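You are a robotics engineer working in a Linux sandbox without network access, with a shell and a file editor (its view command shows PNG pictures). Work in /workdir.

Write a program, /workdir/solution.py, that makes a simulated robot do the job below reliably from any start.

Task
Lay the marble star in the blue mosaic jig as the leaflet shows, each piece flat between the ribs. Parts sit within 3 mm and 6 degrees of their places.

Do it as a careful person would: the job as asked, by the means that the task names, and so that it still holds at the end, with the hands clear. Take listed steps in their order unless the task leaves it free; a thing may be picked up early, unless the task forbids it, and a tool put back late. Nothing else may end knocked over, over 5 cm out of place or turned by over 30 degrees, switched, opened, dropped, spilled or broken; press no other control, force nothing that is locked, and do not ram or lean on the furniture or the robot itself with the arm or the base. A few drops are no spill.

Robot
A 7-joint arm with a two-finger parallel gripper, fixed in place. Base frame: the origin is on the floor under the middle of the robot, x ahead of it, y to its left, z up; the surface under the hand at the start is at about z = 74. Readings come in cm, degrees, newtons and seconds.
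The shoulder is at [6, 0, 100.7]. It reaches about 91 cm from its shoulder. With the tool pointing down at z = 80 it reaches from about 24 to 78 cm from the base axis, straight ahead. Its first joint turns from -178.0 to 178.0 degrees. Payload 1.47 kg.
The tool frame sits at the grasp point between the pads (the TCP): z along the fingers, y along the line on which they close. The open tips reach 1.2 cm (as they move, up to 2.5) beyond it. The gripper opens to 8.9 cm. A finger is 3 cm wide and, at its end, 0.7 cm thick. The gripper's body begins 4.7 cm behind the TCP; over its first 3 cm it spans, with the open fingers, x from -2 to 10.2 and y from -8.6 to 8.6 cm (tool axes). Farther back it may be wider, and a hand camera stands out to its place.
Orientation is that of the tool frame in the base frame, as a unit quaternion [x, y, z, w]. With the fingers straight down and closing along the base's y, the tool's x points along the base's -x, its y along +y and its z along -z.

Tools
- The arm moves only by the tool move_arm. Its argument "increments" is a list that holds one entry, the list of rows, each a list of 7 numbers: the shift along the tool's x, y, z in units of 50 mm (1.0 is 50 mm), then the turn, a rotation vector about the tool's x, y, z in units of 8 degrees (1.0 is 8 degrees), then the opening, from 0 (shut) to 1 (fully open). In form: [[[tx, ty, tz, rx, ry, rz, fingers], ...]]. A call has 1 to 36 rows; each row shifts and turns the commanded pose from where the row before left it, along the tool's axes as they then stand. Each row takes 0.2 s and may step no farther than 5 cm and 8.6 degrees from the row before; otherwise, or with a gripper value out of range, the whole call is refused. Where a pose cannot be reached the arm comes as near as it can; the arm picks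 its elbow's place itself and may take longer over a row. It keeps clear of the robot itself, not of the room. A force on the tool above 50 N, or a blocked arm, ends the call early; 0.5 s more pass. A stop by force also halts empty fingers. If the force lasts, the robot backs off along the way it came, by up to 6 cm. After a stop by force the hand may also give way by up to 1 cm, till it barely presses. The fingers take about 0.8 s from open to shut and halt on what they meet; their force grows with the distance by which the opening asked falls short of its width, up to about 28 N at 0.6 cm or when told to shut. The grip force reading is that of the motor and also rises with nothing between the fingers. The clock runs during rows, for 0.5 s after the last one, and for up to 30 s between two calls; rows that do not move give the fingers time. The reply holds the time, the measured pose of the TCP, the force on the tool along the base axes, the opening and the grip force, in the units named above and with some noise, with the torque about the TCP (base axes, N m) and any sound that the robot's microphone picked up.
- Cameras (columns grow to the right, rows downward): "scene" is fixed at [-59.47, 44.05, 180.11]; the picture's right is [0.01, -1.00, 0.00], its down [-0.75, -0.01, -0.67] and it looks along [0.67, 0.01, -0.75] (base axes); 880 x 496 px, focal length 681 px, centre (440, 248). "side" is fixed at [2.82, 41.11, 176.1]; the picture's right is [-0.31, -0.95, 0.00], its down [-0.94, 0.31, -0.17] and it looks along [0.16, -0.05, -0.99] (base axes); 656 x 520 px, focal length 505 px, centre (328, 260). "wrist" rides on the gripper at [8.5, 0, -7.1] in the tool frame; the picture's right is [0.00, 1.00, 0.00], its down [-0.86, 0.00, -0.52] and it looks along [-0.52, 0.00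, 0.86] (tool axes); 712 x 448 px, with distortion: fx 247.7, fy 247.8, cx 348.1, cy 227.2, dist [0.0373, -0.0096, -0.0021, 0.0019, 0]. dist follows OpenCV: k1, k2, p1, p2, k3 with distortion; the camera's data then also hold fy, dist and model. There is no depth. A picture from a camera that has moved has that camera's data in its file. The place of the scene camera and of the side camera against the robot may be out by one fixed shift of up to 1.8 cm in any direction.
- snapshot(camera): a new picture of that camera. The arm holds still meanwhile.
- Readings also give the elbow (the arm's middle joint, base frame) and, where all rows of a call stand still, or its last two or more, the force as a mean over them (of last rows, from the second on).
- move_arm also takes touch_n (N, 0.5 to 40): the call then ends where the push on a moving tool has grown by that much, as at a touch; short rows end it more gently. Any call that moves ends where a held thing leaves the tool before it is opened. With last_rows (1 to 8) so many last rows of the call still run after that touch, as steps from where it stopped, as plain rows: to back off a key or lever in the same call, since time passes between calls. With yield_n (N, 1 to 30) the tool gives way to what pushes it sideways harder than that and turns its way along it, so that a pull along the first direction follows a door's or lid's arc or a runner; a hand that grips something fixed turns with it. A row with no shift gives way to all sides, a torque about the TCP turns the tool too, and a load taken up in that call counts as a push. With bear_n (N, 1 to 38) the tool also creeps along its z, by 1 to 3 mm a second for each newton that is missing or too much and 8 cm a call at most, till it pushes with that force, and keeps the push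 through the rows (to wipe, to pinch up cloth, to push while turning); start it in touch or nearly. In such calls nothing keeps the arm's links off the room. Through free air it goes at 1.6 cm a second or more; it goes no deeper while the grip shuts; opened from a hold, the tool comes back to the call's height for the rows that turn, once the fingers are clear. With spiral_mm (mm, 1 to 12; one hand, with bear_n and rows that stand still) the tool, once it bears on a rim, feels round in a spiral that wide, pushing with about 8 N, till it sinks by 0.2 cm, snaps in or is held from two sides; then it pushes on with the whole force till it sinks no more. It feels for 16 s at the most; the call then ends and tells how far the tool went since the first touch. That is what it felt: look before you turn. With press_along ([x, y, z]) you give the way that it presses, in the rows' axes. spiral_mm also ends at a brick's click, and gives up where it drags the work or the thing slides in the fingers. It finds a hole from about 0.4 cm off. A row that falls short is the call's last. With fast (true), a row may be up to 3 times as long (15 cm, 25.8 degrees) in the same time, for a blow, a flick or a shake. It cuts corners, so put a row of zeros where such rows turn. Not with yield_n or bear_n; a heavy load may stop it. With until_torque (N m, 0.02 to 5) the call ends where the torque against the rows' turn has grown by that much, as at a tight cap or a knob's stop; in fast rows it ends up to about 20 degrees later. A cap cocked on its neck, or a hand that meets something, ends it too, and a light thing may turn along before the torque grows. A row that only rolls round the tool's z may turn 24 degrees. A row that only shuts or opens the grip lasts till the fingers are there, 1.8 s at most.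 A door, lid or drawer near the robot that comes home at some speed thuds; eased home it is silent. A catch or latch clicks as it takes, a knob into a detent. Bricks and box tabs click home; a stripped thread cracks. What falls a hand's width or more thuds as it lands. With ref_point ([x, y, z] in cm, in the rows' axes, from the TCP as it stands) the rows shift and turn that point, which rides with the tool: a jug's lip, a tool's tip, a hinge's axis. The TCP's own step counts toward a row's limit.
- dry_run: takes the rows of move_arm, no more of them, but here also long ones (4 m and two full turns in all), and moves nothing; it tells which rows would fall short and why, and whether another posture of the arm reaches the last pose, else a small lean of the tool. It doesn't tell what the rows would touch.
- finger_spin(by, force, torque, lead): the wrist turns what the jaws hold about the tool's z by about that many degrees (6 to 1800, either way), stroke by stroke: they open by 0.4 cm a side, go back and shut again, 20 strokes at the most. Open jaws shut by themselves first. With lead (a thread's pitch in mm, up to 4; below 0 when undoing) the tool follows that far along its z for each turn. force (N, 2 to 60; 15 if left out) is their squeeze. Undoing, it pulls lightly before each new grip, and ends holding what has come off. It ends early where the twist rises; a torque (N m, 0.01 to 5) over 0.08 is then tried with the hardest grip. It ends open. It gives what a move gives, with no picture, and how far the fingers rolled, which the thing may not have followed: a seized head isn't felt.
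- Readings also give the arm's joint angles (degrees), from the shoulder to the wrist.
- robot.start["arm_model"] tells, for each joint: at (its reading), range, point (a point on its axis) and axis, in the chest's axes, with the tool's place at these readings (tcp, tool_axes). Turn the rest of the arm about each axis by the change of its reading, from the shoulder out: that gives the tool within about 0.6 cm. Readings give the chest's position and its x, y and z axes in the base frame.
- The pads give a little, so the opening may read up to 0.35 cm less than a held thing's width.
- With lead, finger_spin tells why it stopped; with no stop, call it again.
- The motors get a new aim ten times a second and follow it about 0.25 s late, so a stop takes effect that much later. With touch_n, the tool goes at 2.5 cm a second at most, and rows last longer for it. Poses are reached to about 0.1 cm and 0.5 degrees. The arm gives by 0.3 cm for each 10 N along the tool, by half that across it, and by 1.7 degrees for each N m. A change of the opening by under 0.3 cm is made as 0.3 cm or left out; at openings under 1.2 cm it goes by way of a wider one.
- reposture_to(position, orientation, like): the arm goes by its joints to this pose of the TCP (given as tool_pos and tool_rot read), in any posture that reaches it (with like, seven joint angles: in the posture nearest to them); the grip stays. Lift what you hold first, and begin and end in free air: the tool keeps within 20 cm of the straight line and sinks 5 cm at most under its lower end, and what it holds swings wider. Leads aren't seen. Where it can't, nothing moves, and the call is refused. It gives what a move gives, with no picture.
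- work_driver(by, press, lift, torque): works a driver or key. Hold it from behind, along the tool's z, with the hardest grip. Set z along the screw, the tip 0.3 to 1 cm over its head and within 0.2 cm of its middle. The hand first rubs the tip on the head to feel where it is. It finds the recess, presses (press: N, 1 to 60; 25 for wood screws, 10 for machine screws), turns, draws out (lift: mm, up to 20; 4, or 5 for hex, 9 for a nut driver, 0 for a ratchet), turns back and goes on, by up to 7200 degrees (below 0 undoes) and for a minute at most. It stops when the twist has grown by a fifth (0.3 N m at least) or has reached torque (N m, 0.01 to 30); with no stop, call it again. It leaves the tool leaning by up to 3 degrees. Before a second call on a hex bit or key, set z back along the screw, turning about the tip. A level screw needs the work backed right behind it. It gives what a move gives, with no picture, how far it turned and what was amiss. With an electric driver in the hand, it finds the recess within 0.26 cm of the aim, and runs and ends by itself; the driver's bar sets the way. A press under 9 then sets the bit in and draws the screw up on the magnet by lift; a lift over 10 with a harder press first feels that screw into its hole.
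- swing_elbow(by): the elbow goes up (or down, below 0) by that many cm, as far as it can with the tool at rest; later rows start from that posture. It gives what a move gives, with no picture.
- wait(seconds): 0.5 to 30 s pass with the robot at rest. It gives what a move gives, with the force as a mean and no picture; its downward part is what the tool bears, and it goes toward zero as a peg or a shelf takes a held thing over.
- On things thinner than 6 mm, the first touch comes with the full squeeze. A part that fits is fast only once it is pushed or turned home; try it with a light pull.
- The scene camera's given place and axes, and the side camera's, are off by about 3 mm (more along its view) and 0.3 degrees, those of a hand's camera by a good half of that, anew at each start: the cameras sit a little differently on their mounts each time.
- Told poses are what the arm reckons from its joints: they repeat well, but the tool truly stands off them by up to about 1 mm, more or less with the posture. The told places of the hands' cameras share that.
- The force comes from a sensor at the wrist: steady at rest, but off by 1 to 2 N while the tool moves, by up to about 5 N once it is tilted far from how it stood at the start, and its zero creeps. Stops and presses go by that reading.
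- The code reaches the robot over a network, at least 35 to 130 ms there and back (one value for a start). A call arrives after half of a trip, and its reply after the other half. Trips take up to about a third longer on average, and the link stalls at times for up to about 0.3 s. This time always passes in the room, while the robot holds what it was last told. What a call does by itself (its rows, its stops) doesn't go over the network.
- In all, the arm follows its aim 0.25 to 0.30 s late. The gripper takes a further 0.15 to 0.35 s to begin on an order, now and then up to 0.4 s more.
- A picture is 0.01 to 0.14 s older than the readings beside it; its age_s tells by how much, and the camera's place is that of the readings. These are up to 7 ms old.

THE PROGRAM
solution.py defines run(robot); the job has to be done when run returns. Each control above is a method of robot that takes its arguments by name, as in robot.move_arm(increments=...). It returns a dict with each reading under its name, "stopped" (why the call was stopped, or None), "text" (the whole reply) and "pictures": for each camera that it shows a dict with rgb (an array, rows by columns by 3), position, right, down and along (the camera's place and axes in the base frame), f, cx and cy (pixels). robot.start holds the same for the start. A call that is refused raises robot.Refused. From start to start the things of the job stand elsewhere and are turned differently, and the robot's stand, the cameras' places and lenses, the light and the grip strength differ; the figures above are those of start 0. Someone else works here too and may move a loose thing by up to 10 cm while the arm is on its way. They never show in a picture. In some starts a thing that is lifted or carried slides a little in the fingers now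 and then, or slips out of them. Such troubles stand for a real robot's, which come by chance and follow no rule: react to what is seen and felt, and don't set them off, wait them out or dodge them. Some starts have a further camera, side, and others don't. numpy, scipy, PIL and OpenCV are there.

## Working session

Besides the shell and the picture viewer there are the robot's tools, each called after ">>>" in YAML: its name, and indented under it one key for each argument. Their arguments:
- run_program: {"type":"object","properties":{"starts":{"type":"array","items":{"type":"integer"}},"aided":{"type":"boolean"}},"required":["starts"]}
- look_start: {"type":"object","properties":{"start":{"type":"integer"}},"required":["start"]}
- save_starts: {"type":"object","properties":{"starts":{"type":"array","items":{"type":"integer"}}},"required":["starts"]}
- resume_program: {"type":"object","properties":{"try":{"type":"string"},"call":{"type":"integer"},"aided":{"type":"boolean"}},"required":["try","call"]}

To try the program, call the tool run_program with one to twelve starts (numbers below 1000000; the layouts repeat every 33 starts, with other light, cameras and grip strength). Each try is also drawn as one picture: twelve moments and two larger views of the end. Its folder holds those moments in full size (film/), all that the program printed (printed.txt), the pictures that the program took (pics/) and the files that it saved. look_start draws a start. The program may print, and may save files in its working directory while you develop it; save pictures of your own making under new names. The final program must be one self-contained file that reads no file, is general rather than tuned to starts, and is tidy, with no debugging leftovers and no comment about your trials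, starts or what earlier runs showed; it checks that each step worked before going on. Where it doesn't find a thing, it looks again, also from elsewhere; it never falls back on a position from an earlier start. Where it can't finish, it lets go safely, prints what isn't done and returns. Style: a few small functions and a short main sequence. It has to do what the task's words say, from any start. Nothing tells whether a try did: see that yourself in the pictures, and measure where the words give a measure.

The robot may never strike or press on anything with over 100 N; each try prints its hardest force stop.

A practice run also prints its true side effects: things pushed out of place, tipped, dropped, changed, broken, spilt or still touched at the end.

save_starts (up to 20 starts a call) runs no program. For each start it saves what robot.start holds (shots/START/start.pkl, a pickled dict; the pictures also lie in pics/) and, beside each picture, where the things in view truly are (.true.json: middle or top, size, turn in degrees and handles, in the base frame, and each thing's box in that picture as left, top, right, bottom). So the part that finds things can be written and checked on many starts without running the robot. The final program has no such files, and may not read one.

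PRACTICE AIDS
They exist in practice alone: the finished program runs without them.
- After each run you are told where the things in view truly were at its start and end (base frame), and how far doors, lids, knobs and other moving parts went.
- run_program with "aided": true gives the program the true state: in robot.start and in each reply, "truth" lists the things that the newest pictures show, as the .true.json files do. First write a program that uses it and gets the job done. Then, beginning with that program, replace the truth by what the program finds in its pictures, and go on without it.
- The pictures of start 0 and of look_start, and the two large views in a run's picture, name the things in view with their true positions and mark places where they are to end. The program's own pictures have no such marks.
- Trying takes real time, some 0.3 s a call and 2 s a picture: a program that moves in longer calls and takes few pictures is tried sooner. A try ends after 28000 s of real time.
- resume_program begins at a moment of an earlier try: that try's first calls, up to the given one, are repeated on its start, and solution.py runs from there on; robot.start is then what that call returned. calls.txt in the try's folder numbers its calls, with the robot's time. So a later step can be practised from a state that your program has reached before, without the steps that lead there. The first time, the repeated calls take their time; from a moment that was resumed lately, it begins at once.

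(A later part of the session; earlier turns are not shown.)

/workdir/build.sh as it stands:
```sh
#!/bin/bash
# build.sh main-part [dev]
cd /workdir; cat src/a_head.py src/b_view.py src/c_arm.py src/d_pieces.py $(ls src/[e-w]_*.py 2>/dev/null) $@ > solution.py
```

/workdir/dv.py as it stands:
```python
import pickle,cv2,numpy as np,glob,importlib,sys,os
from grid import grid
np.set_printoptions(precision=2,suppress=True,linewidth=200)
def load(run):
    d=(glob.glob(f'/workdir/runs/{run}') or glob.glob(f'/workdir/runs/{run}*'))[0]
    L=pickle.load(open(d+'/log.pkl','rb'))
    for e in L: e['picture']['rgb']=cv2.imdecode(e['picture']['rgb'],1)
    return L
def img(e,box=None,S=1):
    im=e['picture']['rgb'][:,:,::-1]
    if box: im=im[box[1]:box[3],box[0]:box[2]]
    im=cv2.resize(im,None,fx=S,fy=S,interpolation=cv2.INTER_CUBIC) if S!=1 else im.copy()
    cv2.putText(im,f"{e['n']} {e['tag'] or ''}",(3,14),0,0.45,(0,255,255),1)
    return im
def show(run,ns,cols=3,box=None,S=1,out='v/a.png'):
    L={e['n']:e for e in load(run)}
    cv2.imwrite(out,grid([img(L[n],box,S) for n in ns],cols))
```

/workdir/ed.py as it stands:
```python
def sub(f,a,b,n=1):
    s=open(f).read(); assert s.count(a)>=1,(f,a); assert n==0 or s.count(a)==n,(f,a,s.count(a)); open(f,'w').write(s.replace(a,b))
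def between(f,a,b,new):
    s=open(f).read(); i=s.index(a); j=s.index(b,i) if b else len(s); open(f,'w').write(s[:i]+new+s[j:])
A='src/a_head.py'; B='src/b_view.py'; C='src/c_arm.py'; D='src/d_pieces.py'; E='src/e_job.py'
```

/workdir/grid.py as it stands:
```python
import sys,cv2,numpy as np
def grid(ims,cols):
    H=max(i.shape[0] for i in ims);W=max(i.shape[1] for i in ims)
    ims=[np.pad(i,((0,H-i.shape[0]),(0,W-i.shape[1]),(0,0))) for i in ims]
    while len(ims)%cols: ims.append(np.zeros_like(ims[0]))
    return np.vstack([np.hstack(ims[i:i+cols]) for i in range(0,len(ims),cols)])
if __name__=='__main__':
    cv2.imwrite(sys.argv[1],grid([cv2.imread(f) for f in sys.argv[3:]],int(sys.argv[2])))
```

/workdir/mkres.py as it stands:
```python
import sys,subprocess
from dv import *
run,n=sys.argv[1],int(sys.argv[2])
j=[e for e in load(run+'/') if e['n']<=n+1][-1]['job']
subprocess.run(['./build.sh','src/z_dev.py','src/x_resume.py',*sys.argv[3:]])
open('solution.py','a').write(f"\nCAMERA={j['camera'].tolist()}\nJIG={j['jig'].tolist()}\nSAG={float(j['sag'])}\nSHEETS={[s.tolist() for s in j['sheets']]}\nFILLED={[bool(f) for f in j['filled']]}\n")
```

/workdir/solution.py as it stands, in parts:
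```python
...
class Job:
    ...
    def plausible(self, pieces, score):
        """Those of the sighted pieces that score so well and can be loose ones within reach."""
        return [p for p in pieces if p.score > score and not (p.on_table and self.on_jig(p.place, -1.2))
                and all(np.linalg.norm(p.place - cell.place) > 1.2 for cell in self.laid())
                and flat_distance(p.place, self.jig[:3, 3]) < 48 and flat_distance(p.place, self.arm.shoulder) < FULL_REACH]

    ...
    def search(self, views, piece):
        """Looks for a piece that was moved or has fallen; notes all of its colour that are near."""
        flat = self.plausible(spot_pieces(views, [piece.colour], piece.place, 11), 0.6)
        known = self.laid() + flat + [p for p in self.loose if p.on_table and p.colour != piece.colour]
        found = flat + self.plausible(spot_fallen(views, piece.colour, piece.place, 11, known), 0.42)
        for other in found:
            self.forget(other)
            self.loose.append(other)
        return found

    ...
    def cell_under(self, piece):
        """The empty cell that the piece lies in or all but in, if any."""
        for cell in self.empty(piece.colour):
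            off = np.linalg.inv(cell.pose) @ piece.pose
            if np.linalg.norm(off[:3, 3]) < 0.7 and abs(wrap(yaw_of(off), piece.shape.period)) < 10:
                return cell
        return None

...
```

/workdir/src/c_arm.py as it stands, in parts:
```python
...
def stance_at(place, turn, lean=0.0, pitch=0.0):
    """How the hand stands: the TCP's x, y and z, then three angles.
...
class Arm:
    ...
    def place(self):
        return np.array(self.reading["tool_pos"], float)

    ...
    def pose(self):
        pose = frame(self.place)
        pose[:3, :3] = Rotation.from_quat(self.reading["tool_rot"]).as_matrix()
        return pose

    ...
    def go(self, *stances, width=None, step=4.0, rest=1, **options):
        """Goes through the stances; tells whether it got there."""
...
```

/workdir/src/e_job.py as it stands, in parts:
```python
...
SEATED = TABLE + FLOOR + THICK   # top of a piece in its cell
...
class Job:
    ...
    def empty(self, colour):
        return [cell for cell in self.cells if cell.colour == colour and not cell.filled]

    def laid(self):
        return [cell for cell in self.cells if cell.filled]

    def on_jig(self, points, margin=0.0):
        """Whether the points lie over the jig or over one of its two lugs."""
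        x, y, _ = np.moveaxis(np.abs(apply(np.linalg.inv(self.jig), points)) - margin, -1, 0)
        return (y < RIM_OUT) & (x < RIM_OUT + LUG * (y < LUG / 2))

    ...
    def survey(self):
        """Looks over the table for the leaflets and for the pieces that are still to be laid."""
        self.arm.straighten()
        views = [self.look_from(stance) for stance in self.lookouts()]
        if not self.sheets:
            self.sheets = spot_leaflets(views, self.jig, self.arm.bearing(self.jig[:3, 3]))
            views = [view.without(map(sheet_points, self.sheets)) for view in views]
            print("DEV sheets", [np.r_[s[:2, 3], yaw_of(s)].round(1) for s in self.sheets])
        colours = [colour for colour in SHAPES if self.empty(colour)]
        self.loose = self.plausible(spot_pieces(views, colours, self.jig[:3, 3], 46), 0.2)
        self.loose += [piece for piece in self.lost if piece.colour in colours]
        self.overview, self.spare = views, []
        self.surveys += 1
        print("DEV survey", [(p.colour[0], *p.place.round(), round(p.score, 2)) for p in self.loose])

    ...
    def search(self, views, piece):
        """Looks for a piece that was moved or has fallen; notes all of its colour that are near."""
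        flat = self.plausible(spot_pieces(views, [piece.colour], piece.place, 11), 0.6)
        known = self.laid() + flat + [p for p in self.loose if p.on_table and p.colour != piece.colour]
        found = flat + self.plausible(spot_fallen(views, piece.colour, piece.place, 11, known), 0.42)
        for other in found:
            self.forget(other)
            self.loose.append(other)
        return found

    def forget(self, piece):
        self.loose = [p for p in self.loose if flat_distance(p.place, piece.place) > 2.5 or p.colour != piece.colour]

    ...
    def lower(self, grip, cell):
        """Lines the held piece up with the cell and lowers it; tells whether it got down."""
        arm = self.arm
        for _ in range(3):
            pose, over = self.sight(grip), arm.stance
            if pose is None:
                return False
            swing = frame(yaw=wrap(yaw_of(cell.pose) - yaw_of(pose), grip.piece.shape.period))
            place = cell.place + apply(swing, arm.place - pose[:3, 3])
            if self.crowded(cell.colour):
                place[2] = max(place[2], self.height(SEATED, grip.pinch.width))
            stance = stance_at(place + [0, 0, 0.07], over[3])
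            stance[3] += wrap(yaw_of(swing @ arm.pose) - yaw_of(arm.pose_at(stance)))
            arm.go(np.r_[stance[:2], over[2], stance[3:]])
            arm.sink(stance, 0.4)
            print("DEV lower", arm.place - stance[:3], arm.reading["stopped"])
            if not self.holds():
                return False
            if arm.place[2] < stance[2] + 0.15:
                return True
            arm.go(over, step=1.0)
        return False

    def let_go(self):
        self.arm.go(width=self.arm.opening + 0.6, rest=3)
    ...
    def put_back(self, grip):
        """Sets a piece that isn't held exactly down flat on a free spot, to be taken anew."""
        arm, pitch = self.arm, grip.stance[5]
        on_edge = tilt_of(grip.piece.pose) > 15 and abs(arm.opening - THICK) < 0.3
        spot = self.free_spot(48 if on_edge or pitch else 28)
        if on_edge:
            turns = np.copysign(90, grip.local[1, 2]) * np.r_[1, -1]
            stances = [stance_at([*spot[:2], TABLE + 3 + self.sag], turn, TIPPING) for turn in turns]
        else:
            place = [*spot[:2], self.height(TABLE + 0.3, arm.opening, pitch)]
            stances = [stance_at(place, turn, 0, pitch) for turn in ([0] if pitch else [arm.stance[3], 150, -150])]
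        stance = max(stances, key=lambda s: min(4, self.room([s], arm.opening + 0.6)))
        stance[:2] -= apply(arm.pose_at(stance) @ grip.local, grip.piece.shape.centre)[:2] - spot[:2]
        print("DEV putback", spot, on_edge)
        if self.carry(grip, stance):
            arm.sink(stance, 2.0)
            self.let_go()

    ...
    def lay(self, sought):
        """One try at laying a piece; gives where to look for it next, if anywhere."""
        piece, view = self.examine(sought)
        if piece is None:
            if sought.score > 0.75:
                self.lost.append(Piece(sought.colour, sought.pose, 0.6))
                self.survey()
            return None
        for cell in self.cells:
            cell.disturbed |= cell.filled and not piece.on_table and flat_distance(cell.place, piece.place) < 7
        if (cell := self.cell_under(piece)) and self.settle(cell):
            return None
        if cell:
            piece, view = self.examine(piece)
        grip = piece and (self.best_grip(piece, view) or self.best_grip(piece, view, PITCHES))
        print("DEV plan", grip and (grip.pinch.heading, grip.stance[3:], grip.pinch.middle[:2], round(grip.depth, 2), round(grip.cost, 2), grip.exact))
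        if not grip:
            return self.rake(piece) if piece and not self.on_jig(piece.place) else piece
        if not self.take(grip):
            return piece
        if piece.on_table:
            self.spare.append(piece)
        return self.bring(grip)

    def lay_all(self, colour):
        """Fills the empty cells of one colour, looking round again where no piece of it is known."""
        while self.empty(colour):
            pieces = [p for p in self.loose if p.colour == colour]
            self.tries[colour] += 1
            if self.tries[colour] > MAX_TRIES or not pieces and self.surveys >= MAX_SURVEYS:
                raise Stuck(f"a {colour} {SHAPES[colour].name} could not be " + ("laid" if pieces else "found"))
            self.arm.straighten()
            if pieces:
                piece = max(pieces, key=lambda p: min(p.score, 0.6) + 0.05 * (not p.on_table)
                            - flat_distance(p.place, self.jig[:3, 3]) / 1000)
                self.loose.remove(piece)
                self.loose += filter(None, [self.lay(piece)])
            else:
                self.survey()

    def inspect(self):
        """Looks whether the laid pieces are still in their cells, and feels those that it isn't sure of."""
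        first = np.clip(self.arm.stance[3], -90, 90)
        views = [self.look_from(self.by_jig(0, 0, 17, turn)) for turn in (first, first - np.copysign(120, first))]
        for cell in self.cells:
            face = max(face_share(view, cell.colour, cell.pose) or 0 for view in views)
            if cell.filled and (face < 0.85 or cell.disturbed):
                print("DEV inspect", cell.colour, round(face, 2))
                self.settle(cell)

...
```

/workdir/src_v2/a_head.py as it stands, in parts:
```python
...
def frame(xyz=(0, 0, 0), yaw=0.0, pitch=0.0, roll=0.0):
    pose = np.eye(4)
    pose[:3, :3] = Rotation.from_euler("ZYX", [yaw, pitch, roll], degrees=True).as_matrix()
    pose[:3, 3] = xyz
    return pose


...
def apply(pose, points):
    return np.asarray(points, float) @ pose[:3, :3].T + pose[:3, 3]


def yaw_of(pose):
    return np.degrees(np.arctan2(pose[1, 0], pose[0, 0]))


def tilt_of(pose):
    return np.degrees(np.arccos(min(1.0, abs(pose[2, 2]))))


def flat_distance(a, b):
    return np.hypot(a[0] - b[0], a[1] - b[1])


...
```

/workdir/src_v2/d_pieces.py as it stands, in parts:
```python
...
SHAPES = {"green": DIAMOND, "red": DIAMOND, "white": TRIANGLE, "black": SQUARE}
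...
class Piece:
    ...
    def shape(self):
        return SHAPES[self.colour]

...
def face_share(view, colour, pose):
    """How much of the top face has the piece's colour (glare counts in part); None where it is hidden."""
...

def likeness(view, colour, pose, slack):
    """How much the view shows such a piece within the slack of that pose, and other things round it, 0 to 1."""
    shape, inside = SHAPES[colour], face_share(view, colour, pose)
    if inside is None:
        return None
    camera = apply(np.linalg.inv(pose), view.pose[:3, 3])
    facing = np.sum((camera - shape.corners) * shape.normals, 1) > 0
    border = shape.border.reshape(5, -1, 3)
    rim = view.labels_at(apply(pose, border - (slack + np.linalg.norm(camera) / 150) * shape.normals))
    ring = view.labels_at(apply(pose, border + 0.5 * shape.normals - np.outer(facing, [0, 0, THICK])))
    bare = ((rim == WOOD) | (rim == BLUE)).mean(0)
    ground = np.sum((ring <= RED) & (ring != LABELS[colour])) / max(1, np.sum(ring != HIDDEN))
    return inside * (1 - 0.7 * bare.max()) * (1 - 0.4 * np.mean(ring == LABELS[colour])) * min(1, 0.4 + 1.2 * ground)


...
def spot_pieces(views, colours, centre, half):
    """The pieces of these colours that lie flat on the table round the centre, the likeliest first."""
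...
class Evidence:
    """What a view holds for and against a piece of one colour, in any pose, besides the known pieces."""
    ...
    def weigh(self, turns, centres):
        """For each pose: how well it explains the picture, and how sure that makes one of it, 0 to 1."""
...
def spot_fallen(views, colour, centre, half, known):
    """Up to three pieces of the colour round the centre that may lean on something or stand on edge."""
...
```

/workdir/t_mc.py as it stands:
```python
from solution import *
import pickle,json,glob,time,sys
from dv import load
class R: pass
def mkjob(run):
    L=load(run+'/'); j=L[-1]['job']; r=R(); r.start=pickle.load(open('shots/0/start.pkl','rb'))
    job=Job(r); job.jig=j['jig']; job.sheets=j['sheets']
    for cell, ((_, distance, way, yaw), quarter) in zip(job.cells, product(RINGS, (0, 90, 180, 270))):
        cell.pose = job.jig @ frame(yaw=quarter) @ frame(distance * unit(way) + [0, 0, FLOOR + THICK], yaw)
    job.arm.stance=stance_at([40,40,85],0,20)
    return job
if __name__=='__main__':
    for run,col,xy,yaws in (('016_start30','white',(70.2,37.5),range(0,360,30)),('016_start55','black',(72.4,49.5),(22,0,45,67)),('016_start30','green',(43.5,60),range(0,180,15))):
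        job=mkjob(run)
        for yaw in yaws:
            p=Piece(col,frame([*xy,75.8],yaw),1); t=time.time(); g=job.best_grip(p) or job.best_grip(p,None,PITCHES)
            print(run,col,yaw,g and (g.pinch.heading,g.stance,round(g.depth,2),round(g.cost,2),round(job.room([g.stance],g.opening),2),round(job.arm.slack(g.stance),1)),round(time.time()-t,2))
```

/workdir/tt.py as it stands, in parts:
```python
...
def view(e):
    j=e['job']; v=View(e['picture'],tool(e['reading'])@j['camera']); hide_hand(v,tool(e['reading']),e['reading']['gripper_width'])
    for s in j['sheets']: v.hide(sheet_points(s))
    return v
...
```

```bash
cd /workdir && awk -F'[][]' '$2>240' runs/020_start94/out.txt | cut -c1-230 | head -70; echo; awk -F'[][]' '$2>205' runs/020_start66/out.txt | cut -c1-260 | head -70
```

```text
[242] DEV examine white [25.98 61.83 76.6 ] (array([26.61, 63.22, 75.8 ]), 161.5, 0, 0.91)
[242] DEV plan (-90.0, array([-0.46,  0.  ,  0.  ]), array([0., 0.]), 0.85, 0.36, True)
[245] DEV grip 3.31 27.3 [0.1, 0.2, 0.3] depth 0.83
[246] DEV check [0.   0.02 1.64] -0.01 [0.93  nan 0.93]
[249] DEV sight [-0.    0.03  0.24] tilt 0.2 [0.94  nan 0.99]
[251] DEV lower [-0.03 -0.01  0.05] None
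[255] DEV feel white -0.014
[261] DEV examine black [16.35 62.98 75.8 ] (array([16.27, 62.8 , 75.8 ]), 68.6, 0, 0.92)
[261] DEV plan (90.0, array([77.86,  0.  ,  0.  ]), array([0., 0.]), 0.85, 0.01, True)
[264] DEV grip 5.0 27.7 [-0.4, -0.2, 2.5] depth 0.83
[265] DEV check [-0.07 -0.    1.46] -0.01 [ nan 0.83  nan 0.94]
[267] DEV stray [29.85 40.87]
[271] DEV examine black [29.85 40.87 76.6 ] None
[284] DEV survey [('b', 64.0, 38.0, 76.0, 0.86), ('b', 4.0, 51.0, 76.0, 0.77), ('b', 46.0, 20.0, 76.0, 0.7), ('b', 30.0, 41.0, 77.0, 0.6)]
[287] DEV examine black [46.25 20.26 75.8 ] (array([46.31, 20.28, 75.8 ]), 45.8, 0, 0.69)
[287] DEV plan (-90.0, array([-70.87,   0.  ,   0.  ]), array([0., 0.]), 0.85, 0.13, True)
[290] DEV grip 5.0 27.5 [0.2, 0.0, 0.6] depth 0.87
[291] DEV check [-0.07  0.    1.4 ] 0.03 [ nan 0.99  nan 0.92]
[294] DEV sight [-0.03 -0.    0.02] tilt 0.4 [ nan 0.98  nan 0.93]
[296] DEV lower [-0.01 -0.02 -0.04] None
[300] DEV feel black -0.02
[302] DEV examine black [ 3.41 50.78 75.8 ] (array([ 3.45, 50.6 , 75.8 ]), 4.2, 0, 0.95)
[302] DEV plan (0.0, array([-88.69,   0.  ,   0.  ]), array([0., 0.]), 0.85, 0.05, True)
[305] DEV grip 5.0 28.3 [-0.4, 0.1, 2.6] depth 0.82
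[306] DEV check [-0.09  0.    1.45] -0.01 [0.9   nan 0.98  nan]
[309] DEV sight [ 0.02  0.   -0.  ] tilt 0.0 [0.92  nan 1.    nan]
[311] DEV lower [-0.02  0.03  0.88] stopped in row 4: the force on the tool changed by as much as was asked; the commanded pose now lies on the row's line, as far along as the tool got
[313] DEV sight [ 0.02  0.   -0.  ] tilt 0.0 [0.9 nan 1.  nan]
[315] DEV lower [ 0.01 -0.09  0.88] stopped in row 4: the force on the tool changed by as much as was asked; the commanded pose now lies on the row's line, as far along as the tool got
[317] DEV sight [-0. -0.  0.] tilt 0.1 [0.92  nan 1.    nan]
[319] DEV lower [-0.02  0.06  0.88] stopped in row 4: the force on the tool changed by as much as was asked; the commanded pose now lies on the row's line, as far along as the tool got
[320] DEV putback [25.43 29.87 74.  ] False
[325] DEV stray [25.45 29.88]
[329] DEV examine black [25.45 29.88 76.6 ] (array([25.5 , 29.79, 75.8 ]), 46.5, 0, 0.86)
[329] DEV plan (0.0, array([-10.28,   0.  ,   0.  ]), array([0., 0.]), 0.85, 0.03, True)
[332] DEV grip 5.0 26.9 [0.0, 0.2, 0.8] depth 0.88
[333] DEV check [-0.02  0.    1.4 ] -0.01 [0.89  nan 0.97  nan]
[336] DEV sight [ 0.03  0.   -0.  ] tilt 0.1 [0.88  nan 0.97  nan]
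[338] DEV lower [0.05 0.06 0.87] stopped in row 4: the force on the tool changed by as much as was asked; the commanded pose now lies on the row's line, as far along as the tool got
[340] DEV sight [ 0.02  0.   -0.01] tilt 0.3 [0.9 nan 1.  nan]
[342] DEV lower [0.01 0.   0.86] stopped in row 4: the force on the tool changed by as much as was asked; the commanded pose now lies on the row's line, as far along as the tool got
[344] DEV sight [ 0.02  0.   -0.01] tilt 0.3 [0.9   nan 0.99  nan]
[346] DEV lower [ 0.01 -0.03  0.85] stopped in row 4: the force on the tool changed by as much as was asked; the commanded pose now lies on the row's line, as far along as the tool got
[347] DEV putback [25.43 29.87 74.  ] False
[352] DEV stray [25.38 29.81]
[357] DEV examine black [25.38 29.81 76.6 ] (array([25.42, 29.86, 75.8 ]), 47.6, 0, 0.97)
[357] DEV plan (90.0, array([80.65,  0.  ,  0.  ]), array([0., 0.]), 0.85, 0.03, True)
[360] DEV grip 5.0 26.8 [0.1, -0.3, 0.4] depth 0.84
[361] DEV check [-0.02  0.    1.44] -0.01 [ nan 0.88  nan 0.98]
[364] DEV sight [0.01 0.   0.01] tilt 0.3 [ nan 0.92  nan 1.  ]
[366] DEV lower [0.03 0.02 0.88] stopped in row 4: the force on the tool changed by as much as was asked; the commanded pose now lies on the row's line, as far along as the tool got
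[368] DEV sight [0.02 0.   0.  ] tilt 0.2 [ nan 0.92  nan 1.  ]
[370] DEV lower [0.02 0.04 0.88] stopped in row 4: the force on the tool changed by as much as was asked; the commanded pose now lies on the row's line, as far along as the tool got
[372] DEV sight [ 0.01 -0.   -0.01] tilt 0.4 [ nan 0.89  nan 1.  ]
[374] DEV lower [-0.01 -0.02  0.88] stopped in row 4: the force on the tool changed by as much as was asked; the commanded pose now lies on the row's line, as far along as the tool got
[375] DEV putback [25.43 29.87 74.  ] False
[380] DEV stray [25.41 29.86]
[388] DEV examine black [25.41 29.86 76.6 ] (array([25.37, 29.9 , 75.8 ]), 47.3, 0, 0.84)
[388] DEV plan (0.0, array([-9.72,  0.  ,  0.  ]), array([0., 0.]), 0.85, 0.03, True)
[391] DEV grip 5.0 26.9 [0.1, 0.6, 0.6] depth 0.83
[392] DEV check [-0.04 -0.    1.45] 0.02 [0.87  nan 0.95  nan]
[395] DEV sight [0.02 0.   0.01] tilt 0.2 [0.9 nan 1.  nan]
[397] DEV lower [ 0.02 -0.    0.89] stopped in row 4: the force on the tool changed by as much as was asked; the commanded pose now lies on the row's line, as far along as the tool got
[399] DEV sight [ 0.02  0.   -0.  ] tilt 0.2 [0.88  nan 1.    nan]
[401] DEV lower [-0.04  0.07  0.89] stopped in row 4: the force on the tool changed by as much as was asked; the commanded pose now lies on the row's line, as far along as the tool got
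[403] DEV sight [ 0.01  0.   -0.02] tilt 0.2 [0.9 nan 1.  nan]
[405] DEV lower [-0.   -0.03  0.88] stopped in row 4: the force on the tool changed by as much as was asked; the commanded pose now lies on the row's line, as far along as the tool got
[406] DEV putback [25.43 29.87 74.  ] False
[411] DEV stray [25.41 29.82]
[415] DEV examine black [25.41 29.82 76.6 ] (array([25.45, 29.86, 75.8 ]), 46.8, 0, 0.96)

[207] DEV feel white -0.003
[211] DEV examine white [64.19 45.03 75.8 ] (array([64.12, 44.94, 75.8 ]), 79.8, 0, 0.78)
[211] DEV plan (-90.0, array([-47.67,   0.  ,  10.  ]), array([ 0., -1.]), 1.4, 4.98, False)
[214] DEV grip 3.32 23.7 [0.3, 0.7, 0.4] depth 1.36
[214] DEV putback [59.46 39.91 74.  ] False
[219] DEV stray [59.27 39.11]
[223] DEV examine white [59.27 39.11 76.6 ] (array([59.74, 39.39, 75.8 ]), 126.3, 0, 0.87)
[223] DEV plan (-90.0, array([0.02, 0.  , 0.  ]), array([-0. ,  0.5]), 1.1, 4.52, False)
[226] DEV grip 3.32 23.9 [-0.2, 0.3, 0.5] depth 1.09
[226] DEV putback [59.46 39.41 74.  ] False
[231] DEV stray [59.77 39.  ]
[235] DEV examine white [59.77 39.   76.6 ] (array([59.79, 39.03, 75.8 ]), 125.8, 0, 0.9)
[235] DEV plan (-90.0, array([-0.19,  0.  ,  0.  ]), array([ 0. , -0.5]), 1.1, 4.52, False)
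[238] DEV grip 3.32 23.9 [-0.5, 0.1, 1.3] depth 1.07
[238] DEV putback [59.96 38.91 74.  ] False
[243] DEV stray [60.27 38.45]
[247] DEV examine white [60.27 38.45 76.6 ] (array([60.31, 38.46, 75.8 ]), 125.2, 0, 0.9)
[247] DEV plan (-90.0, array([-0.09,  0.  ,  0.  ]), array([ 0. , -0.5]), 1.1, 4.52, False)
[250] DEV grip 3.32 23.5 [0.1, 0.4, 0.3] depth 1.16
[250] DEV putback [60.46 38.41 74.  ] False
[255] DEV stray [60.83 37.97]
[259] DEV examine white [60.83 37.97 76.6 ] (array([60.82, 37.91, 75.8 ]), 124.3, 0, 0.89)
[259] DEV plan (-90.0, array([-0.35,  0.  ,  0.  ]), array([ 0. , -0.5]), 1.1, 4.52, False)
[262] DEV grip 3.32 23.9 [0.1, 0.7, 0.7] depth 1.13
[262] DEV putback [60.96 37.91 74.  ] False
[267] DEV stray [61.24 37.4 ]
[271] DEV examine white [61.24 37.4  76.6 ] (array([61.39, 37.39, 75.8 ]), 123.6, 0, 0.88)
[271] DEV plan (-90.0, array([-0.37,  0.  ,  0.  ]), array([ 0. , -0.5]), 1.1, 4.52, False)
[274] DEV grip 3.32 24.2 [-0.2, 0.0, 0.8] depth 1.13
[274] DEV putback [60.96 37.91 74.  ] False
[279] DEV stray [61.27 37.5 ]
[283] DEV examine white [61.27 37.5  76.6 ] (array([61.25, 37.45, 75.8 ]), 123.4, 0, 0.9)
[283] DEV plan (-90.0, array([-0.71,  0.  ,  0.  ]), array([ 0. , -0.5]), 1.1, 4.52, False)
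[286] DEV grip 3.32 23.8 [-0.3, 0.1, 0.2] depth 1.05
[286] DEV putback [60.96 37.91 74.  ] False
[291] DEV stray [61.29 37.51]
[295] DEV examine white [61.29 37.51 76.6 ] (array([61.28, 37.45, 75.8 ]), 122.9, 0, 0.89)
[295] DEV plan (-90.0, array([-1.17,  0.  ,  0.  ]), array([ 0. , -0.5]), 1.1, 4.52, False)
[298] DEV grip 3.32 24.2 [-0.1, 0.1, 0.2] depth 1.08
[298] DEV putback [60.96 37.91 74.  ] False
[303] DEV stray [61.21 37.43]
[307] DEV examine white [61.21 37.43 76.6 ] (array([61.23, 37.45, 75.8 ]), 123.4, 0, 0.9)
[307] DEV plan (-90.0, array([-0.73,  0.  ,  0.  ]), array([ 0. , -0.5]), 1.1, 4.52, False)
[310] DEV grip 3.32 24.2 [-0.4, 0.5, 0.8] depth 1.12
[310] DEV putback [60.96 37.91 74.  ] False
[315] DEV stray [61.26 37.48]
[319] DEV examine white [61.26 37.48 76.6 ] (array([61.32, 37.47, 75.8 ]), 123.4, 0, 0.9)
[319] DEV plan (-90.0, array([-0.73,  0.  ,  0.  ]), array([ 0. , -0.5]), 1.1, 4.52, False)
[322] DEV grip 3.32 24.1 [-0.4, 0.3, 0.4] depth 1.09
[322] DEV putback [60.96 37.91 74.  ] False
[327] DEV stray [61.24 37.45]
[331] DEV examine white [61.24 37.45 76.6 ] (array([61.3 , 37.44, 75.8 ]), 123.3, 0, 0.9)
[331] DEV plan (-90.0, array([-0.79,  0.  ,  0.  ]), array([ 0. , -0.5]), 1.1, 4.52, False)
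[334] DEV grip 3.32 24.0 [-0.2, 0.4, 0.5] depth 1.09
[334] DEV putback [60.96 37.91 74.  ] False
[339] DEV stray [61.21 37.41]
[343] DEV examine white [61.21 37.41 76.6 ] (array([61.26, 37.44, 75.8 ]), 123.3, 0, 0.89)
[343] DEV plan (-90.0, array([-0.77,  0.  ,  0.  ]), array([ 0. , -0.5]), 1.1, 4.52, False)
[346] DEV grip 3.32 23.9 [-0.3, 0.2, 0.6] depth 1.12
[346] DEV putback [60.96 37.91 74.  ] False
[351] DEV stray [61.28 37.42]
[355] DEV examine white [61.28 37.42 76.6 ] (array([61.3 , 37.51, 75.8 ]), 123.4, 0, 0.9)
[355] DEV plan (-90.0, array([-0.73,  0.  ,  0.  ]), array([ 0. , -0.5]), 1.1, 4.52, False)
[358] DEV grip 3.32 24.0 [0.0, -0.2, 0.7] depth 1.05
[358] DEV putback [60.96 37.91 74.  ] False
[363] DEV stray [61.27 37.41]
[367] DEV examine white [61.27 37.41 76.6 ] (array([61.26, 37.43, 75.8 ]), 123.2, 0, 0.9)
[367] DEV plan (-90.0, array([-0.92,  0.  ,  0.  ]), array([ 0. , -0.5]), 1.1, 4.52, False)
[370] DEV grip 3.32 23.4 [0.2, 0.5, 0.4] depth 1.1
[370] DEV putback [60.96 37.91 74.  ] False
```

```bash
cd /workdir && python -c "
from dv import *
L={e['n']:e for e in load('020_start94/')}
print([(n,e['tag']) for n,e in L.items() if 264<n<290])
print([(t['centre'],t.get('tilt')) for t in L[271]['truth'] if t['name'].startswith('black')])
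cv2.imwrite('v/a.png',grid([img(L[n]) for n in (269,271)],2))
"; grep -E "^26[5-9]|^27" runs/020_start94/moves.txt | cut -c1-220
```

```text
[(265, 'take/check_grip'), (269, 'examine'), (271, 'examine'), (274, 'survey'), (276, 'survey'), (278, 'survey'), (280, 'survey'), (282, 'survey'), (284, 'survey'), (287, 'examine')]
[([3.4, 50.6, 74.9], 0), ([46.3, 20.3, 74.9], 0), ([32.6, 36.7, 75.7], 0), ([64.2, 38.0, 74.9], 0)]
27 take/grip 51.9 [45.02, 54.06, 77.08] w3.38 g27.3 F[0.1, 0.0, 0.2] [ 69  54 -22  72  21  58  54]  
266 bring/carry 475.7 [16.26, 62.77, 80.7] w5.0 g27.0 F[0.0, 0.1, -1.2] [ 89  43 -12  83   9  55 -83]  
267 bring/carry/travel 479.0 [32.44, 36.67, 80.78] w3.96 g0.1 F[0.1, 0.2, 0.5] [ 77  13 -23 132   8  37 -87] stopped in row 13: the held thing left the tool; the commanded pose is now the measured one 
268 examine/travel 480.4 [29.78, 40.91, 84.34] w8.89 g0.1 F[0.1, 0.0, 0.2] [ 80  11 -20 126   6  44 -85]  
270 examine/travel 484.5 [29.86, 40.81, 85.28] w8.89 g0.0 F[0.0, 0.1, 0.6] [ 89  11 -30 126   8  45  14]  
272 survey/straighten 486.4 [29.85, 40.81, 85.26] w8.89 g0.1 F[0.0, 0.1, 0.7] [ 89  11 -30 126   8  45  13]  
273 survey/travel 489.6 [32.36, 55.85, 93.94] w8.89 g0.1 F[-0.1, 0.0, 0.2] [ 90  35 -36  79  20  72  78]  
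275 survey/travel 491.7 [13.3, 56.88, 93.92] w8.89 g0.0 F[0.1, 0.1, 0.2] [109  24 -32  94  13  66  81]  
277 survey/travel 494.0 [13.4, 34.86, 93.99] w8.89 g0.1 F[0.1, 0.4, 0.3] [113 -24 -32 141 -14  60 102]  
279 survey/travel 496.5 [32.46, 23.89, 94.01] w8.89 g0.0 F[-0.1, -0.2, 0.6] [ 91 -29 -45 141 -23  62 109]  
```

View /workdir/v/a.png

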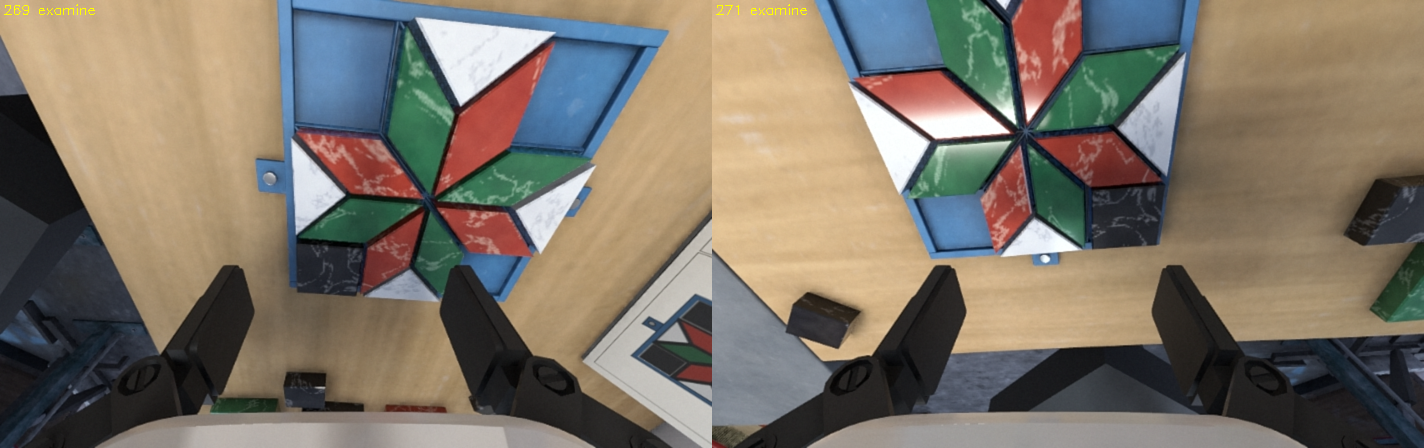

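```bash
cd /workdir && cat > t_94.py <<'EOF'
from tt import *
from t_mc import mkjob
job=mkjob('020_start94'); L={e['n']:e for e in load('020_start94/')}
for c,f in zip(job.cells,L[271]['job']['filled']): c.filled=f
V=[view(L[n]) for n in (269,271)]
for p in spot_fallen(V,'black',(29.85,40.87),11,job.laid()): print(p.place,yaw_of(p.pose),tilt_of(p.pose),p.score)
for p in spot_pieces(V,['black'],(29.85,40.87),11): print('flat',p.place,p.score)
for c in job.empty('black'): print(c.place,[face_share(v,'black',c.pose) for v in V], np.mean([Evidence(v,'black',job.laid()).weigh(c.pose[None,:3,:3],apply(c.pose,c.shape.centre)[None]) for v in V],0).ravel())
# statistics of face_share for empty and filled cells in all inspect / examine pictures
E=[];F=[]
import glob
for d in sorted(glob.glob('runs/020_*')):
    r=d.split('/')[1]; job=mkjob(r)
    for e in load(r+'/'):
        if 'job' not in e or not e['tag'].startswith(('inspect','examine')) or not e['truth']: continue
        v=view(e)
        for c in job.cells:
            if flat_distance(c.place,v.pose[:3,3])>20: continue
            there=[t for t in e['truth'] if flat_distance(t['centre'],c.place)<0.4]
            near=[t for t in e['truth'] if flat_distance(t['centre'],c.place)<5 and abs(t['centre'][2]-75.7)>0.15]
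            s=face_share(v,c.colour,c.pose)
            if s is None or near: continue
            (F if there else E).append((round(float(s),2),c.colour,r,e['n']))
for col in SHAPES:
    f=np.array([x[0] for x in F if x[1]==col]); e=np.array([x[0] for x in E if x[1]==col])
    print(col,len(f),np.percentile(f,[0,1,5,50]),len(e),np.percentile(e,[50,95,99,100]),sorted(x for x in E if x[1]==col)[-3:])
EOF
python t_94.py
```

```text
[32.69 36.56 76.26] 132.44058087508446 9.621142832814217 0.35000974823276604
flat [32.84 36.41 75.8 ] 0.34039411380561035
[32.47 55.09 76.6 ] [0.0, None] [-27.78   0.  ]
[23.21 45.91 76.6 ] [0.0, 0.0] [-25.41   0.  ]
[32.38 36.65 76.6 ] [1.0, 1.0] [24.24  0.19]
[41.64 45.82 76.6 ] [None, None] [-11.21   0.  ]
green 440 [0.72 0.92 0.94 1.  ] 25 [0. 0. 0. 0.] [(0.0, 'green', '020_start97', 24), (0.0, 'green', '020_start97', 24), (0.0, 'green', '020_start97', 39)]
red 313 [0.5  0.51 0.95 1.  ] 146 [0. 0. 0. 0.] [(0.0, 'red', '020_start97', 86), (0.0, 'red', '020_start97', 88), (0.0, 'red', '020_start97', 118)]
white 226 [0.5  0.92 0.98 1.  ] 276 [0.   0.06 0.1  0.17] [(0.11, 'white', '020_start67', 100), (0.13, 'white', '020_start96', 112), (0.17, 'white', '020_start77', 26)]
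black 120 [0.93 0.94 0.96 0.99] 389 [0.   0.04 0.08 0.12] [(0.09, 'black', '020_start94', 114), (0.1, 'black', '020_start96', 240), (0.12, 'black', '020_start96', 195)]
```

```bash
cd /workdir && cat > e5.py <<'EOF'
from ed import *
sub(E,'''        self.loose += [piece for piece in self.lost if piece.colour in colours]
''','')
sub(E,'''                self.loose += filter(None, [self.lay(piece)])
            else:
                self.survey()
''','''                if stray := self.lay(piece):
                    self.loose.append(stray)
            else:
                self.survey()
                self.loose += [Piece(colour, frame([*p.place[:2], SEATED], 40 * self.surveys), 0.6)
                               for p in self.lost if p.colour == colour]
''')
sub(E,'self.lost.append(Piece(sought.colour, sought.pose, 0.6))','self.lost.append(sought)')
sub(E,'''        for other in found:
            self.forget(other)''','''        for cell in self.cells:
            if cell.shape is piece.shape and not cell.filled and best_face(views, piece.colour, cell.pose) > 0.85 \\
                    and all(flat_distance(p.place, cell.place) > 2.5 for p in found):
                found.append(Piece(piece.colour, cell.pose, 0.7))
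        for other in found:
            self.forget(other)''')
sub(E,'''            face = max(face_share(view, cell.colour, cell.pose) or 0 for view in views)
''','''            face = best_face(views, cell.colour, cell.pose)
''')
sub(D,'''def likeness(view''','''def best_face(views, colour, pose):
    return max(face_share(view, colour, pose) or 0 for view in views)


def likeness(view''')
sub(E,'''            stances = [stance_at(place, turn, 0, pitch) for turn in ([0] if pitch else [arm.stance[3], 150, -150])]
''','''            turns = [0] if pitch else [arm.stance[3] - np.copysign(30, arm.stance[3]), 150, -150]
            stances = [stance_at(place, turn, 0, pitch) for turn in turns]
''')
sub(E,'''"""Sets a piece that isn't held exactly down flat on a free spot, to be taken anew."""''','''"""Sets a piece that can't be laid as it is held down flat on a free spot, turned a little, to be taken anew."""''')
EOF
python e5.py; cat t_fa.py; sed -n '/def bring/,/def lay_all/p' src/e_job.py
```

```text
from tt import *
import time,re,pickle,os
from multiprocessing import Pool
def cases(pats):
    out=[]
    for pat in pats:
      for d in sorted(glob.glob(f'runs/{pat}*')):
        L=load(d[5:]+'/'); T=open(d+'/out.txt').read()
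        ex={int(n):(c,np.array([float(x) for x in p.split()])) for n,c,p in re.findall(r'\[(\d+)\] DEV examine (\w+) \[([^]]*)\]',T)}
        for a,b in zip(L,L[1:]):
            if b['n'] in ex and a['tag']=='examine' and a['n'] not in ex:
                out.append((d[5:],a,b,*ex[b['n']]))
    return out
def known_of(e):
    j=e['job']; K=[]
    for f,((c,dist,way,yaw),q) in zip(j['filled'],product(RINGS,(0,90,180,270))):
        if f: K.append(Piece(c,j['jig']@frame(yaw=q)@frame(dist*unit(way)+[0,0,FLOOR+THICK],yaw)))
    return K
def one(c):
    run,a,b,col,place=c; vs=[view(a),view(b)]; K=known_of(b); t0=time.time()
    tr=[t for t in b['truth'] if t['name'].startswith(col) and all(np.linalg.norm(np.array(t['centre'])+[0,0,.9]-k.place)>.5 for k in K)]
    K+=[Piece(t['name'].split()[0],tpose(t)) for t in b['truth'] if not t['name'].startswith(col) and abs(t['centre'][2]-74.9)<.1]
    F=spot_fallen(vs,col,place,10,K); R=[]
    for p in F:
        pose=p.pose
        cen=apply(pose,[0,0,-THICK/2]); t=min(tr,key=lambda t:np.linalg.norm(t['centre']-cen),default=None)
        err=np.linalg.norm(t['centre']-cen) if t else 99; tt_=min(t['tilt'],180-t['tilt']) if t else 0
        R.append(dict(run=run,n=b['n'],col=col,err=err,tt=tt_,tilt=tilt_of(pose),q=p.score,pose=pose,sec=time.time()-t0))
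    near=[t for t in tr if flat_distance(t['centre'],place)<9]
    return R,[(run,b['n'],col,t['centre'],t['tilt']) for t in near if all(np.linalg.norm(apply(r['pose'],[0,0,-.9])-t['centre'])>.6 for r in R)]
if __name__=='__main__':
    cv2.setNumThreads(1)
    C=cases(sys.argv[1].split(',')); 
    with Pool(os.cpu_count()) as p: O=p.map(one,C,1)
    R=[r for o in O for r in o[0]]; pickle.dump(R,open('v/fa.pkl','wb'))
    good=[r for r in R if r['err']<.6]; bad=[r for r in R if 98>r['err']>=.6]
    print(len(C),'cases',len(good),'good; err',np.percentile([r['err'] for r in good],[50,90]),'tilt err',np.percentile([abs(r['tilt']-r['tt']) for r in good],[50,90,100]),'sec',np.mean([r['sec'] for r in R]))
    for k in('q',): print(k,'good',np.percentile([r[k] for r in good],[0,10,50,90,100]),'bad',np.percentile([r[k] for r in bad],[0,10,50,90,100]))
    print('missed',*[m for o in O for m in o[1]],sep='\n ')
    f=lambda r:print(r['run'][4:],r['n'],r['col'],*(f"{k} {r[k]:.2f}" for k in('err','tt','tilt','q')),r['pose'][:3,3].round(1))
    print('good');[f(r) for r in sorted(good,key=lambda r:r['q'])[:7]]
    print('bad');[f(r) for r in sorted(bad,key=lambda r:-r['q'])[:7]]
    def bring(self, grip):
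        """Takes the held piece to a cell, or else to a free spot; gives where to look for it if it isn't laid."""
        piece, back = grip.piece, np.zeros(3)
        _, cell, turn = self.best_cell(piece, grip.pinch.heading, self.arm.stance[3])
        if grip.exact and self.carry(grip, stance_at(cell.place, turn)) and self.lower(grip, cell):
            self.let_go()
            return None if self.settle(cell) else Piece(piece.colour, cell.pose, 1.0)
        if self.holds():
            self.put_back(grip)
        else:
            back = (piece.place - self.arm.place) / max(1, flat_distance(piece.place, self.arm.place) / 5)
        pose = self.tool() @ grip.local
        print("DEV stray", pose[:2, 3] + back[:2])
        return Piece(piece.colour, frame([*(pose[:2, 3] + back[:2]), SEATED], yaw_of(pose)), 1.0)

    def lay(self, sought):
        """One try at laying a piece; gives where to look for it next, if anywhere."""
        piece, view = self.examine(sought)
        if piece is None:
            if sought.score > 0.75:
                self.lost.append(sought)
                self.survey()
            return None
        for cell in self.cells:
            cell.disturbed |= cell.filled and not piece.on_table and flat_distance(cell.place, piece.place) < 7
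        if (cell := self.cell_under(piece)) and self.settle(cell):
            return None
        if cell:
            piece, view = self.examine(piece)
        grip = piece and (self.best_grip(piece, view) or self.best_grip(piece, view, PITCHES))
        print("DEV plan", grip and (grip.pinch.heading, grip.stance[3:], grip.pinch.middle[:2], round(grip.depth, 2), round(grip.cost, 2), grip.exact))
        if not grip:
            return self.rake(piece) if piece and not self.on_jig(piece.place) else piece
        if not self.take(grip):
            return piece
        if piece.on_table:
            self.spare.append(piece)
        return self.bring(grip)

    def lay_all(self, colour):
```

```bash
cd /workdir && cat > e6.py <<'EOF'
from ed import *
sub(E,'''            arm.go(over, step=1.0)
        return False
''','''            arm.go(over, step=1.0)
        self.loose.append(Piece(cell.colour, cell.pose, 0.6))  # a piece may have fallen there unseen
        return False
''')
EOF
python e6.py; ./build.sh src/z_dev.py; timeout 550 python t_fa.py 015,016,020_start94; python - <<'EOF'
import pickle,numpy as np
from t_mc import *
R=pickle.load(open('v/fa.pkl','rb')); J={}
for r in R:
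    if r['run'] not in J: J[r['run']]=mkjob(r['run'])
on=[r for r in R if J[r['run']].on_jig(r['pose'][:3,3]) and r['pose'][2,3]>76.22]
print('good',sorted(round(r['q'],2) for r in on if r['err']<.6)[:12]); print('bad',sorted((round(r['q'],2),r['col'],round(r['err'],1)) for r in on if r['err']>=.6)[-12:])
EOF
```

```text
253 cases 207 good; err [0.09 0.21] tilt err [ 0.    3.59 18.82] sec 0.7188226784409472
q good [0.18 0.73 0.96 1.   1.  ] bad [0.   0.   0.   0.27 0.83]
missed
 ('015_start26', 80, 'green', [60.7, 8.7, 76.1], 8)
 ('015_start29', 604, 'black', [28.6, 43.5, 76.2], 38)
 ('016_start30', 229, 'white', [36.3, 68.5, 74.9], 0)
 ('016_start53', 154, 'white', [24.6, 73.4, 74.9], 0)
 ('016_start58', 239, 'white', [58.1, 21.2, 74.9], 0)
 ('020_start94', 329, 'black', [25.5, 29.8, 74.9], 0)
 ('020_start94', 506, 'black', [32.6, 36.7, 75.7], 0)
 ('020_start94', 510, 'black', [32.6, 36.7, 75.7], 0)
good
start29 701 black err 0.32 tt 0.00 tilt 18.82 q 0.18 [45.  44.7 78.1]
start94 271 black err 0.42 tt 0.00 tilt 9.62 q 0.35 [32.7 36.6 76.3]
start26 274 red err 0.03 tt 0.00 tilt 0.00 q 0.50 [46.7 25.5 75.8]
start29 701 black err 0.17 tt 0.00 tilt 4.03 q 0.54 [44.9 45.2 78.3]
start29 114 green err 0.13 tt 2.00 tilt 2.59 q 0.55 [40.5 31.  76.9]
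start26 164 green err 0.35 tt 0.00 tilt 5.11 q 0.55 [54.2  5.3 76.6]
start29 697 black err 0.22 tt 0.00 tilt 1.78 q 0.57 [44.9 45.2 78.2]
bad
start26 80 green err 0.61 tt 8.00 tilt 8.17 q 0.83 [60.6  8.4 76.4]
start26 304 red err 0.84 tt 0.00 tilt 8.40 q 0.82 [51.7  4.7 77.6]
start29 604 black err 0.77 tt 38.00 tilt 12.43 q 0.67 [28.6 43.6 76.3]
start94 522 black err 0.84 tt 0.00 tilt 14.85 q 0.59 [32.7 36.9 77.4]
start29 313 red err 1.24 tt 48.00 tilt 44.24 q 0.46 [30.2 39.5 76.6]
start94 200 white err 10.50 tt 0.00 tilt 45.54 q 0.44 [27.6 15.3 77.8]
start29 697 black err 0.80 tt 0.00 tilt 26.29 q 0.35 [45.  45.4 77.6]
good [0.18, 0.35, 0.54, 0.55, 0.55, 0.57, 0.58, 0.58, 0.58, 0.6, 0.61, 0.61]
bad [(0.6, 'black', 99), (0.67, 'black', 99), (0.68, 'black', 99), (0.73, 'red', 99), (0.78, 'black', 99), (0.82, 'red', 0.8), (0.83, 'green', 0.6), (0.87, 'white', 99), (0.89, 'red', 99), (0.89, 'red', 99), (0.89, 'red', 99), (1.0, 'white', 99)]
```

```bash
cd /workdir && cat > e7.py <<'EOF'
from ed import *
sub(E,'''        found = flat + self.plausible(spot_fallen(views, piece.colour, piece.place, 11, known), 0.42)
''','''        fallen = self.plausible(spot_fallen(views, piece.colour, piece.place, 11, known), 0.25)
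        found = flat + [p for p in fallen if p.score > 0.42 or self.on_jig(p.place)]
''')
sub(E,'if np.linalg.norm(off[:3, 3]) < 0.7 and','if np.linalg.norm(off[:3, 3] * [1, 1, 0.7]) < 0.8 and')
EOF
python e7.py; python mkres.py 020_start94 308; tail -1 solution.py; sed -n '266,268p;300,302p' runs/020_start94/calls.txt
```

```text
FILLED=[True, True, True, True, True, True, True, True, True, True, True, True, False, False, False, True]
266 475.7 s move_arm
267 479.0 s move_arm
268 480.4 s move_arm
300 535.2 s move_arm
301 538.5 s move_arm
302 538.5 s snapshot
```

>>> resume_program:
  try: "020_start94"
  call: 301
  aided: true

```text
start 94: the program ran to its end; ended at 690 s after 83 calls; force stops 0; side effects: none; picture: runs/021_start94/film.png
truly, at the start (base frame, cm): green marble diamond middle [10.6, 43.8, 74.9], turned 45.0 degrees; red marble diamond middle [22.2, 56.9, 74.9], turned 39.0 degrees; green marble diamond middle [45.0, 54.2, 74.9], turned 147.0 degrees; red marble diamond middle [31.3, 67.7, 74.9], turned -48.0 degrees; green marble diamond middle [52.3, 42.9, 74.9], turned 50.0 degrees; red marble diamond middle [37.6, 30.1, 74.9], turned -5.0 degrees; green marble diamond middle [28.5, 24.4, 74.9], turned -172.0 degrees; red marble diamond middle [18.2, 36.3, 74.9], turned -78.0 degrees; white marble triangle middle [7.1, 60.3, 74.9], turned 77.0 degrees; white marble triangle middle [36.3, 17.7, 74.9], turned -141.0 degrees; white marble triangle middle [24.8, 74.6, 74.9], turned -145.0 degrees; white marble triangle middle [50.0, 31.0, 74.9], turned -50.0 degrees; black marble square middle [3.4, 50.6, 74.9], turned -85.0 degrees; black marble square middle [46.3, 20.3, 74.9], turned -44.0 degrees; black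 marble square middle [16.3, 62.8, 74.9], turned 69.0 degrees; black marble square middle [64.2, 38.0, 74.9], turned -161.0 degrees
truly, at the end (base frame, cm): green marble diamond middle [30.5, 41.3, 75.7], turned 67.0 degrees; red marble diamond middle [37.1, 47.7, 75.7], turned 23.0 degrees; green marble diamond middle [27.9, 47.9, 75.7], turned 158.0 degrees; red marble diamond middle [34.4, 41.2, 75.7], turned -68.0 degrees; green marble diamond middle [34.3, 50.4, 75.7], turned 68.0 degrees; red marble diamond middle [27.8, 44.0, 75.7], turned 23.0 degrees; green marble diamond middle [37.1, 43.9, 75.7], turned 158.0 degrees; red marble diamond middle [30.5, 50.5, 75.7], turned -67.0 degrees; white marble triangle middle [37.7, 51.1, 75.7], turned 45.0 degrees; white marble triangle middle [27.3, 40.7, 75.7], turned -134.0 degrees; white marble triangle middle [27.3, 51.2, 75.7], turned 135.0 degrees; white marble triangle middle [37.7, 40.7, 75.7], turned -45.0 degrees; black marble square middle [32.4, 55.2, 75.7], turned -135.0 degrees; black marble square middle [41.7, 45.9, 75.7], turned -44.0 degrees; black marble square middle [32.6, 36.7, 75.7], turned 45.0 degrees; black marble square middle [23.3, 45.9, 75.7], turned -136.0 degrees
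```

```bash
cd /workdir && grep -vE "DEV (check|grip|sight)" runs/021_start94/out.txt | cut -c1-150; ./build.sh src/z_dev.py
```

```text
[6] DEV survey [('b', 3.0, 51.0, 76.0, 0.71), ('b', 64.0, 38.0, 76.0, 0.56), ('b', 52.0, 18.0, 76.0, 0.54), ('b', 54.0, 20.0, 76.0, 0.3)]
[9] DEV examine black [ 3.4  50.81 75.8 ] (array([ 3.42, 50.57, 75.8 ]), 4.0, 0, 0.92)
[9] DEV plan (90.0, array([1.06, 0.  , 0.  ]), array([0., 0.]), 0.85, 0.05, True)
[18] DEV lower [0.08 0.04 0.88] stopped in row 4: the force on the tool changed by as much as was asked; the commanded pose now lies on the row's line
[22] DEV lower [-0.05 -0.01  0.86] stopped in row 4: the force on the tool changed by as much as was asked; the commanded pose now lies on the row's l
[26] DEV lower [ 0.1  -0.01  0.89] stopped in row 4: the force on the tool changed by as much as was asked; the commanded pose now lies on the row's l
[27] DEV putback [37.93 28.37 74.  ] False
[32] DEV stray [37.88 28.3 ]
[37] DEV examine black [32.38 36.65 76.6 ] (array([32.56, 36.7 , 76.69]), -135.8, 4, 0.57)
[39] DEV feel black 0.006
[41] DEV examine black [37.83 28.31 75.8 ] (array([37.86, 28.39, 75.8 ]), 62.0, 0, 0.98)
[41] DEV plan (90.0, array([110.27,   0.  ,   0.  ]), array([0., 0.]), 0.85, 0.2, True)
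[50] DEV lower [0.08 0.01 0.02] None
[54] DEV feel black 0.014
[56] DEV examine black [64.26 37.97 75.8 ] (array([64.17, 38.04, 75.8 ]), 19.0, 0, 0.9)
[56] DEV plan (0.0, array([-14.18,   0.  ,   0.  ]), array([0., 0.]), 0.85, 0.45, True)
[65] DEV lower [-0.    0.08 -0.07] None
[69] DEV feel black -0.01
[73] DEV inspect green 1.0
[75] DEV feel green -0.007
[75] DEV inspect red 1.0
[77] DEV feel red 0.005
[77] DEV inspect white 1.0
[79] DEV feel white 0.004
[79] DEV inspect white 1.0
[81] DEV feel white 0.002
[83] The star is laid.
[83] real s 101 cpu 8
```

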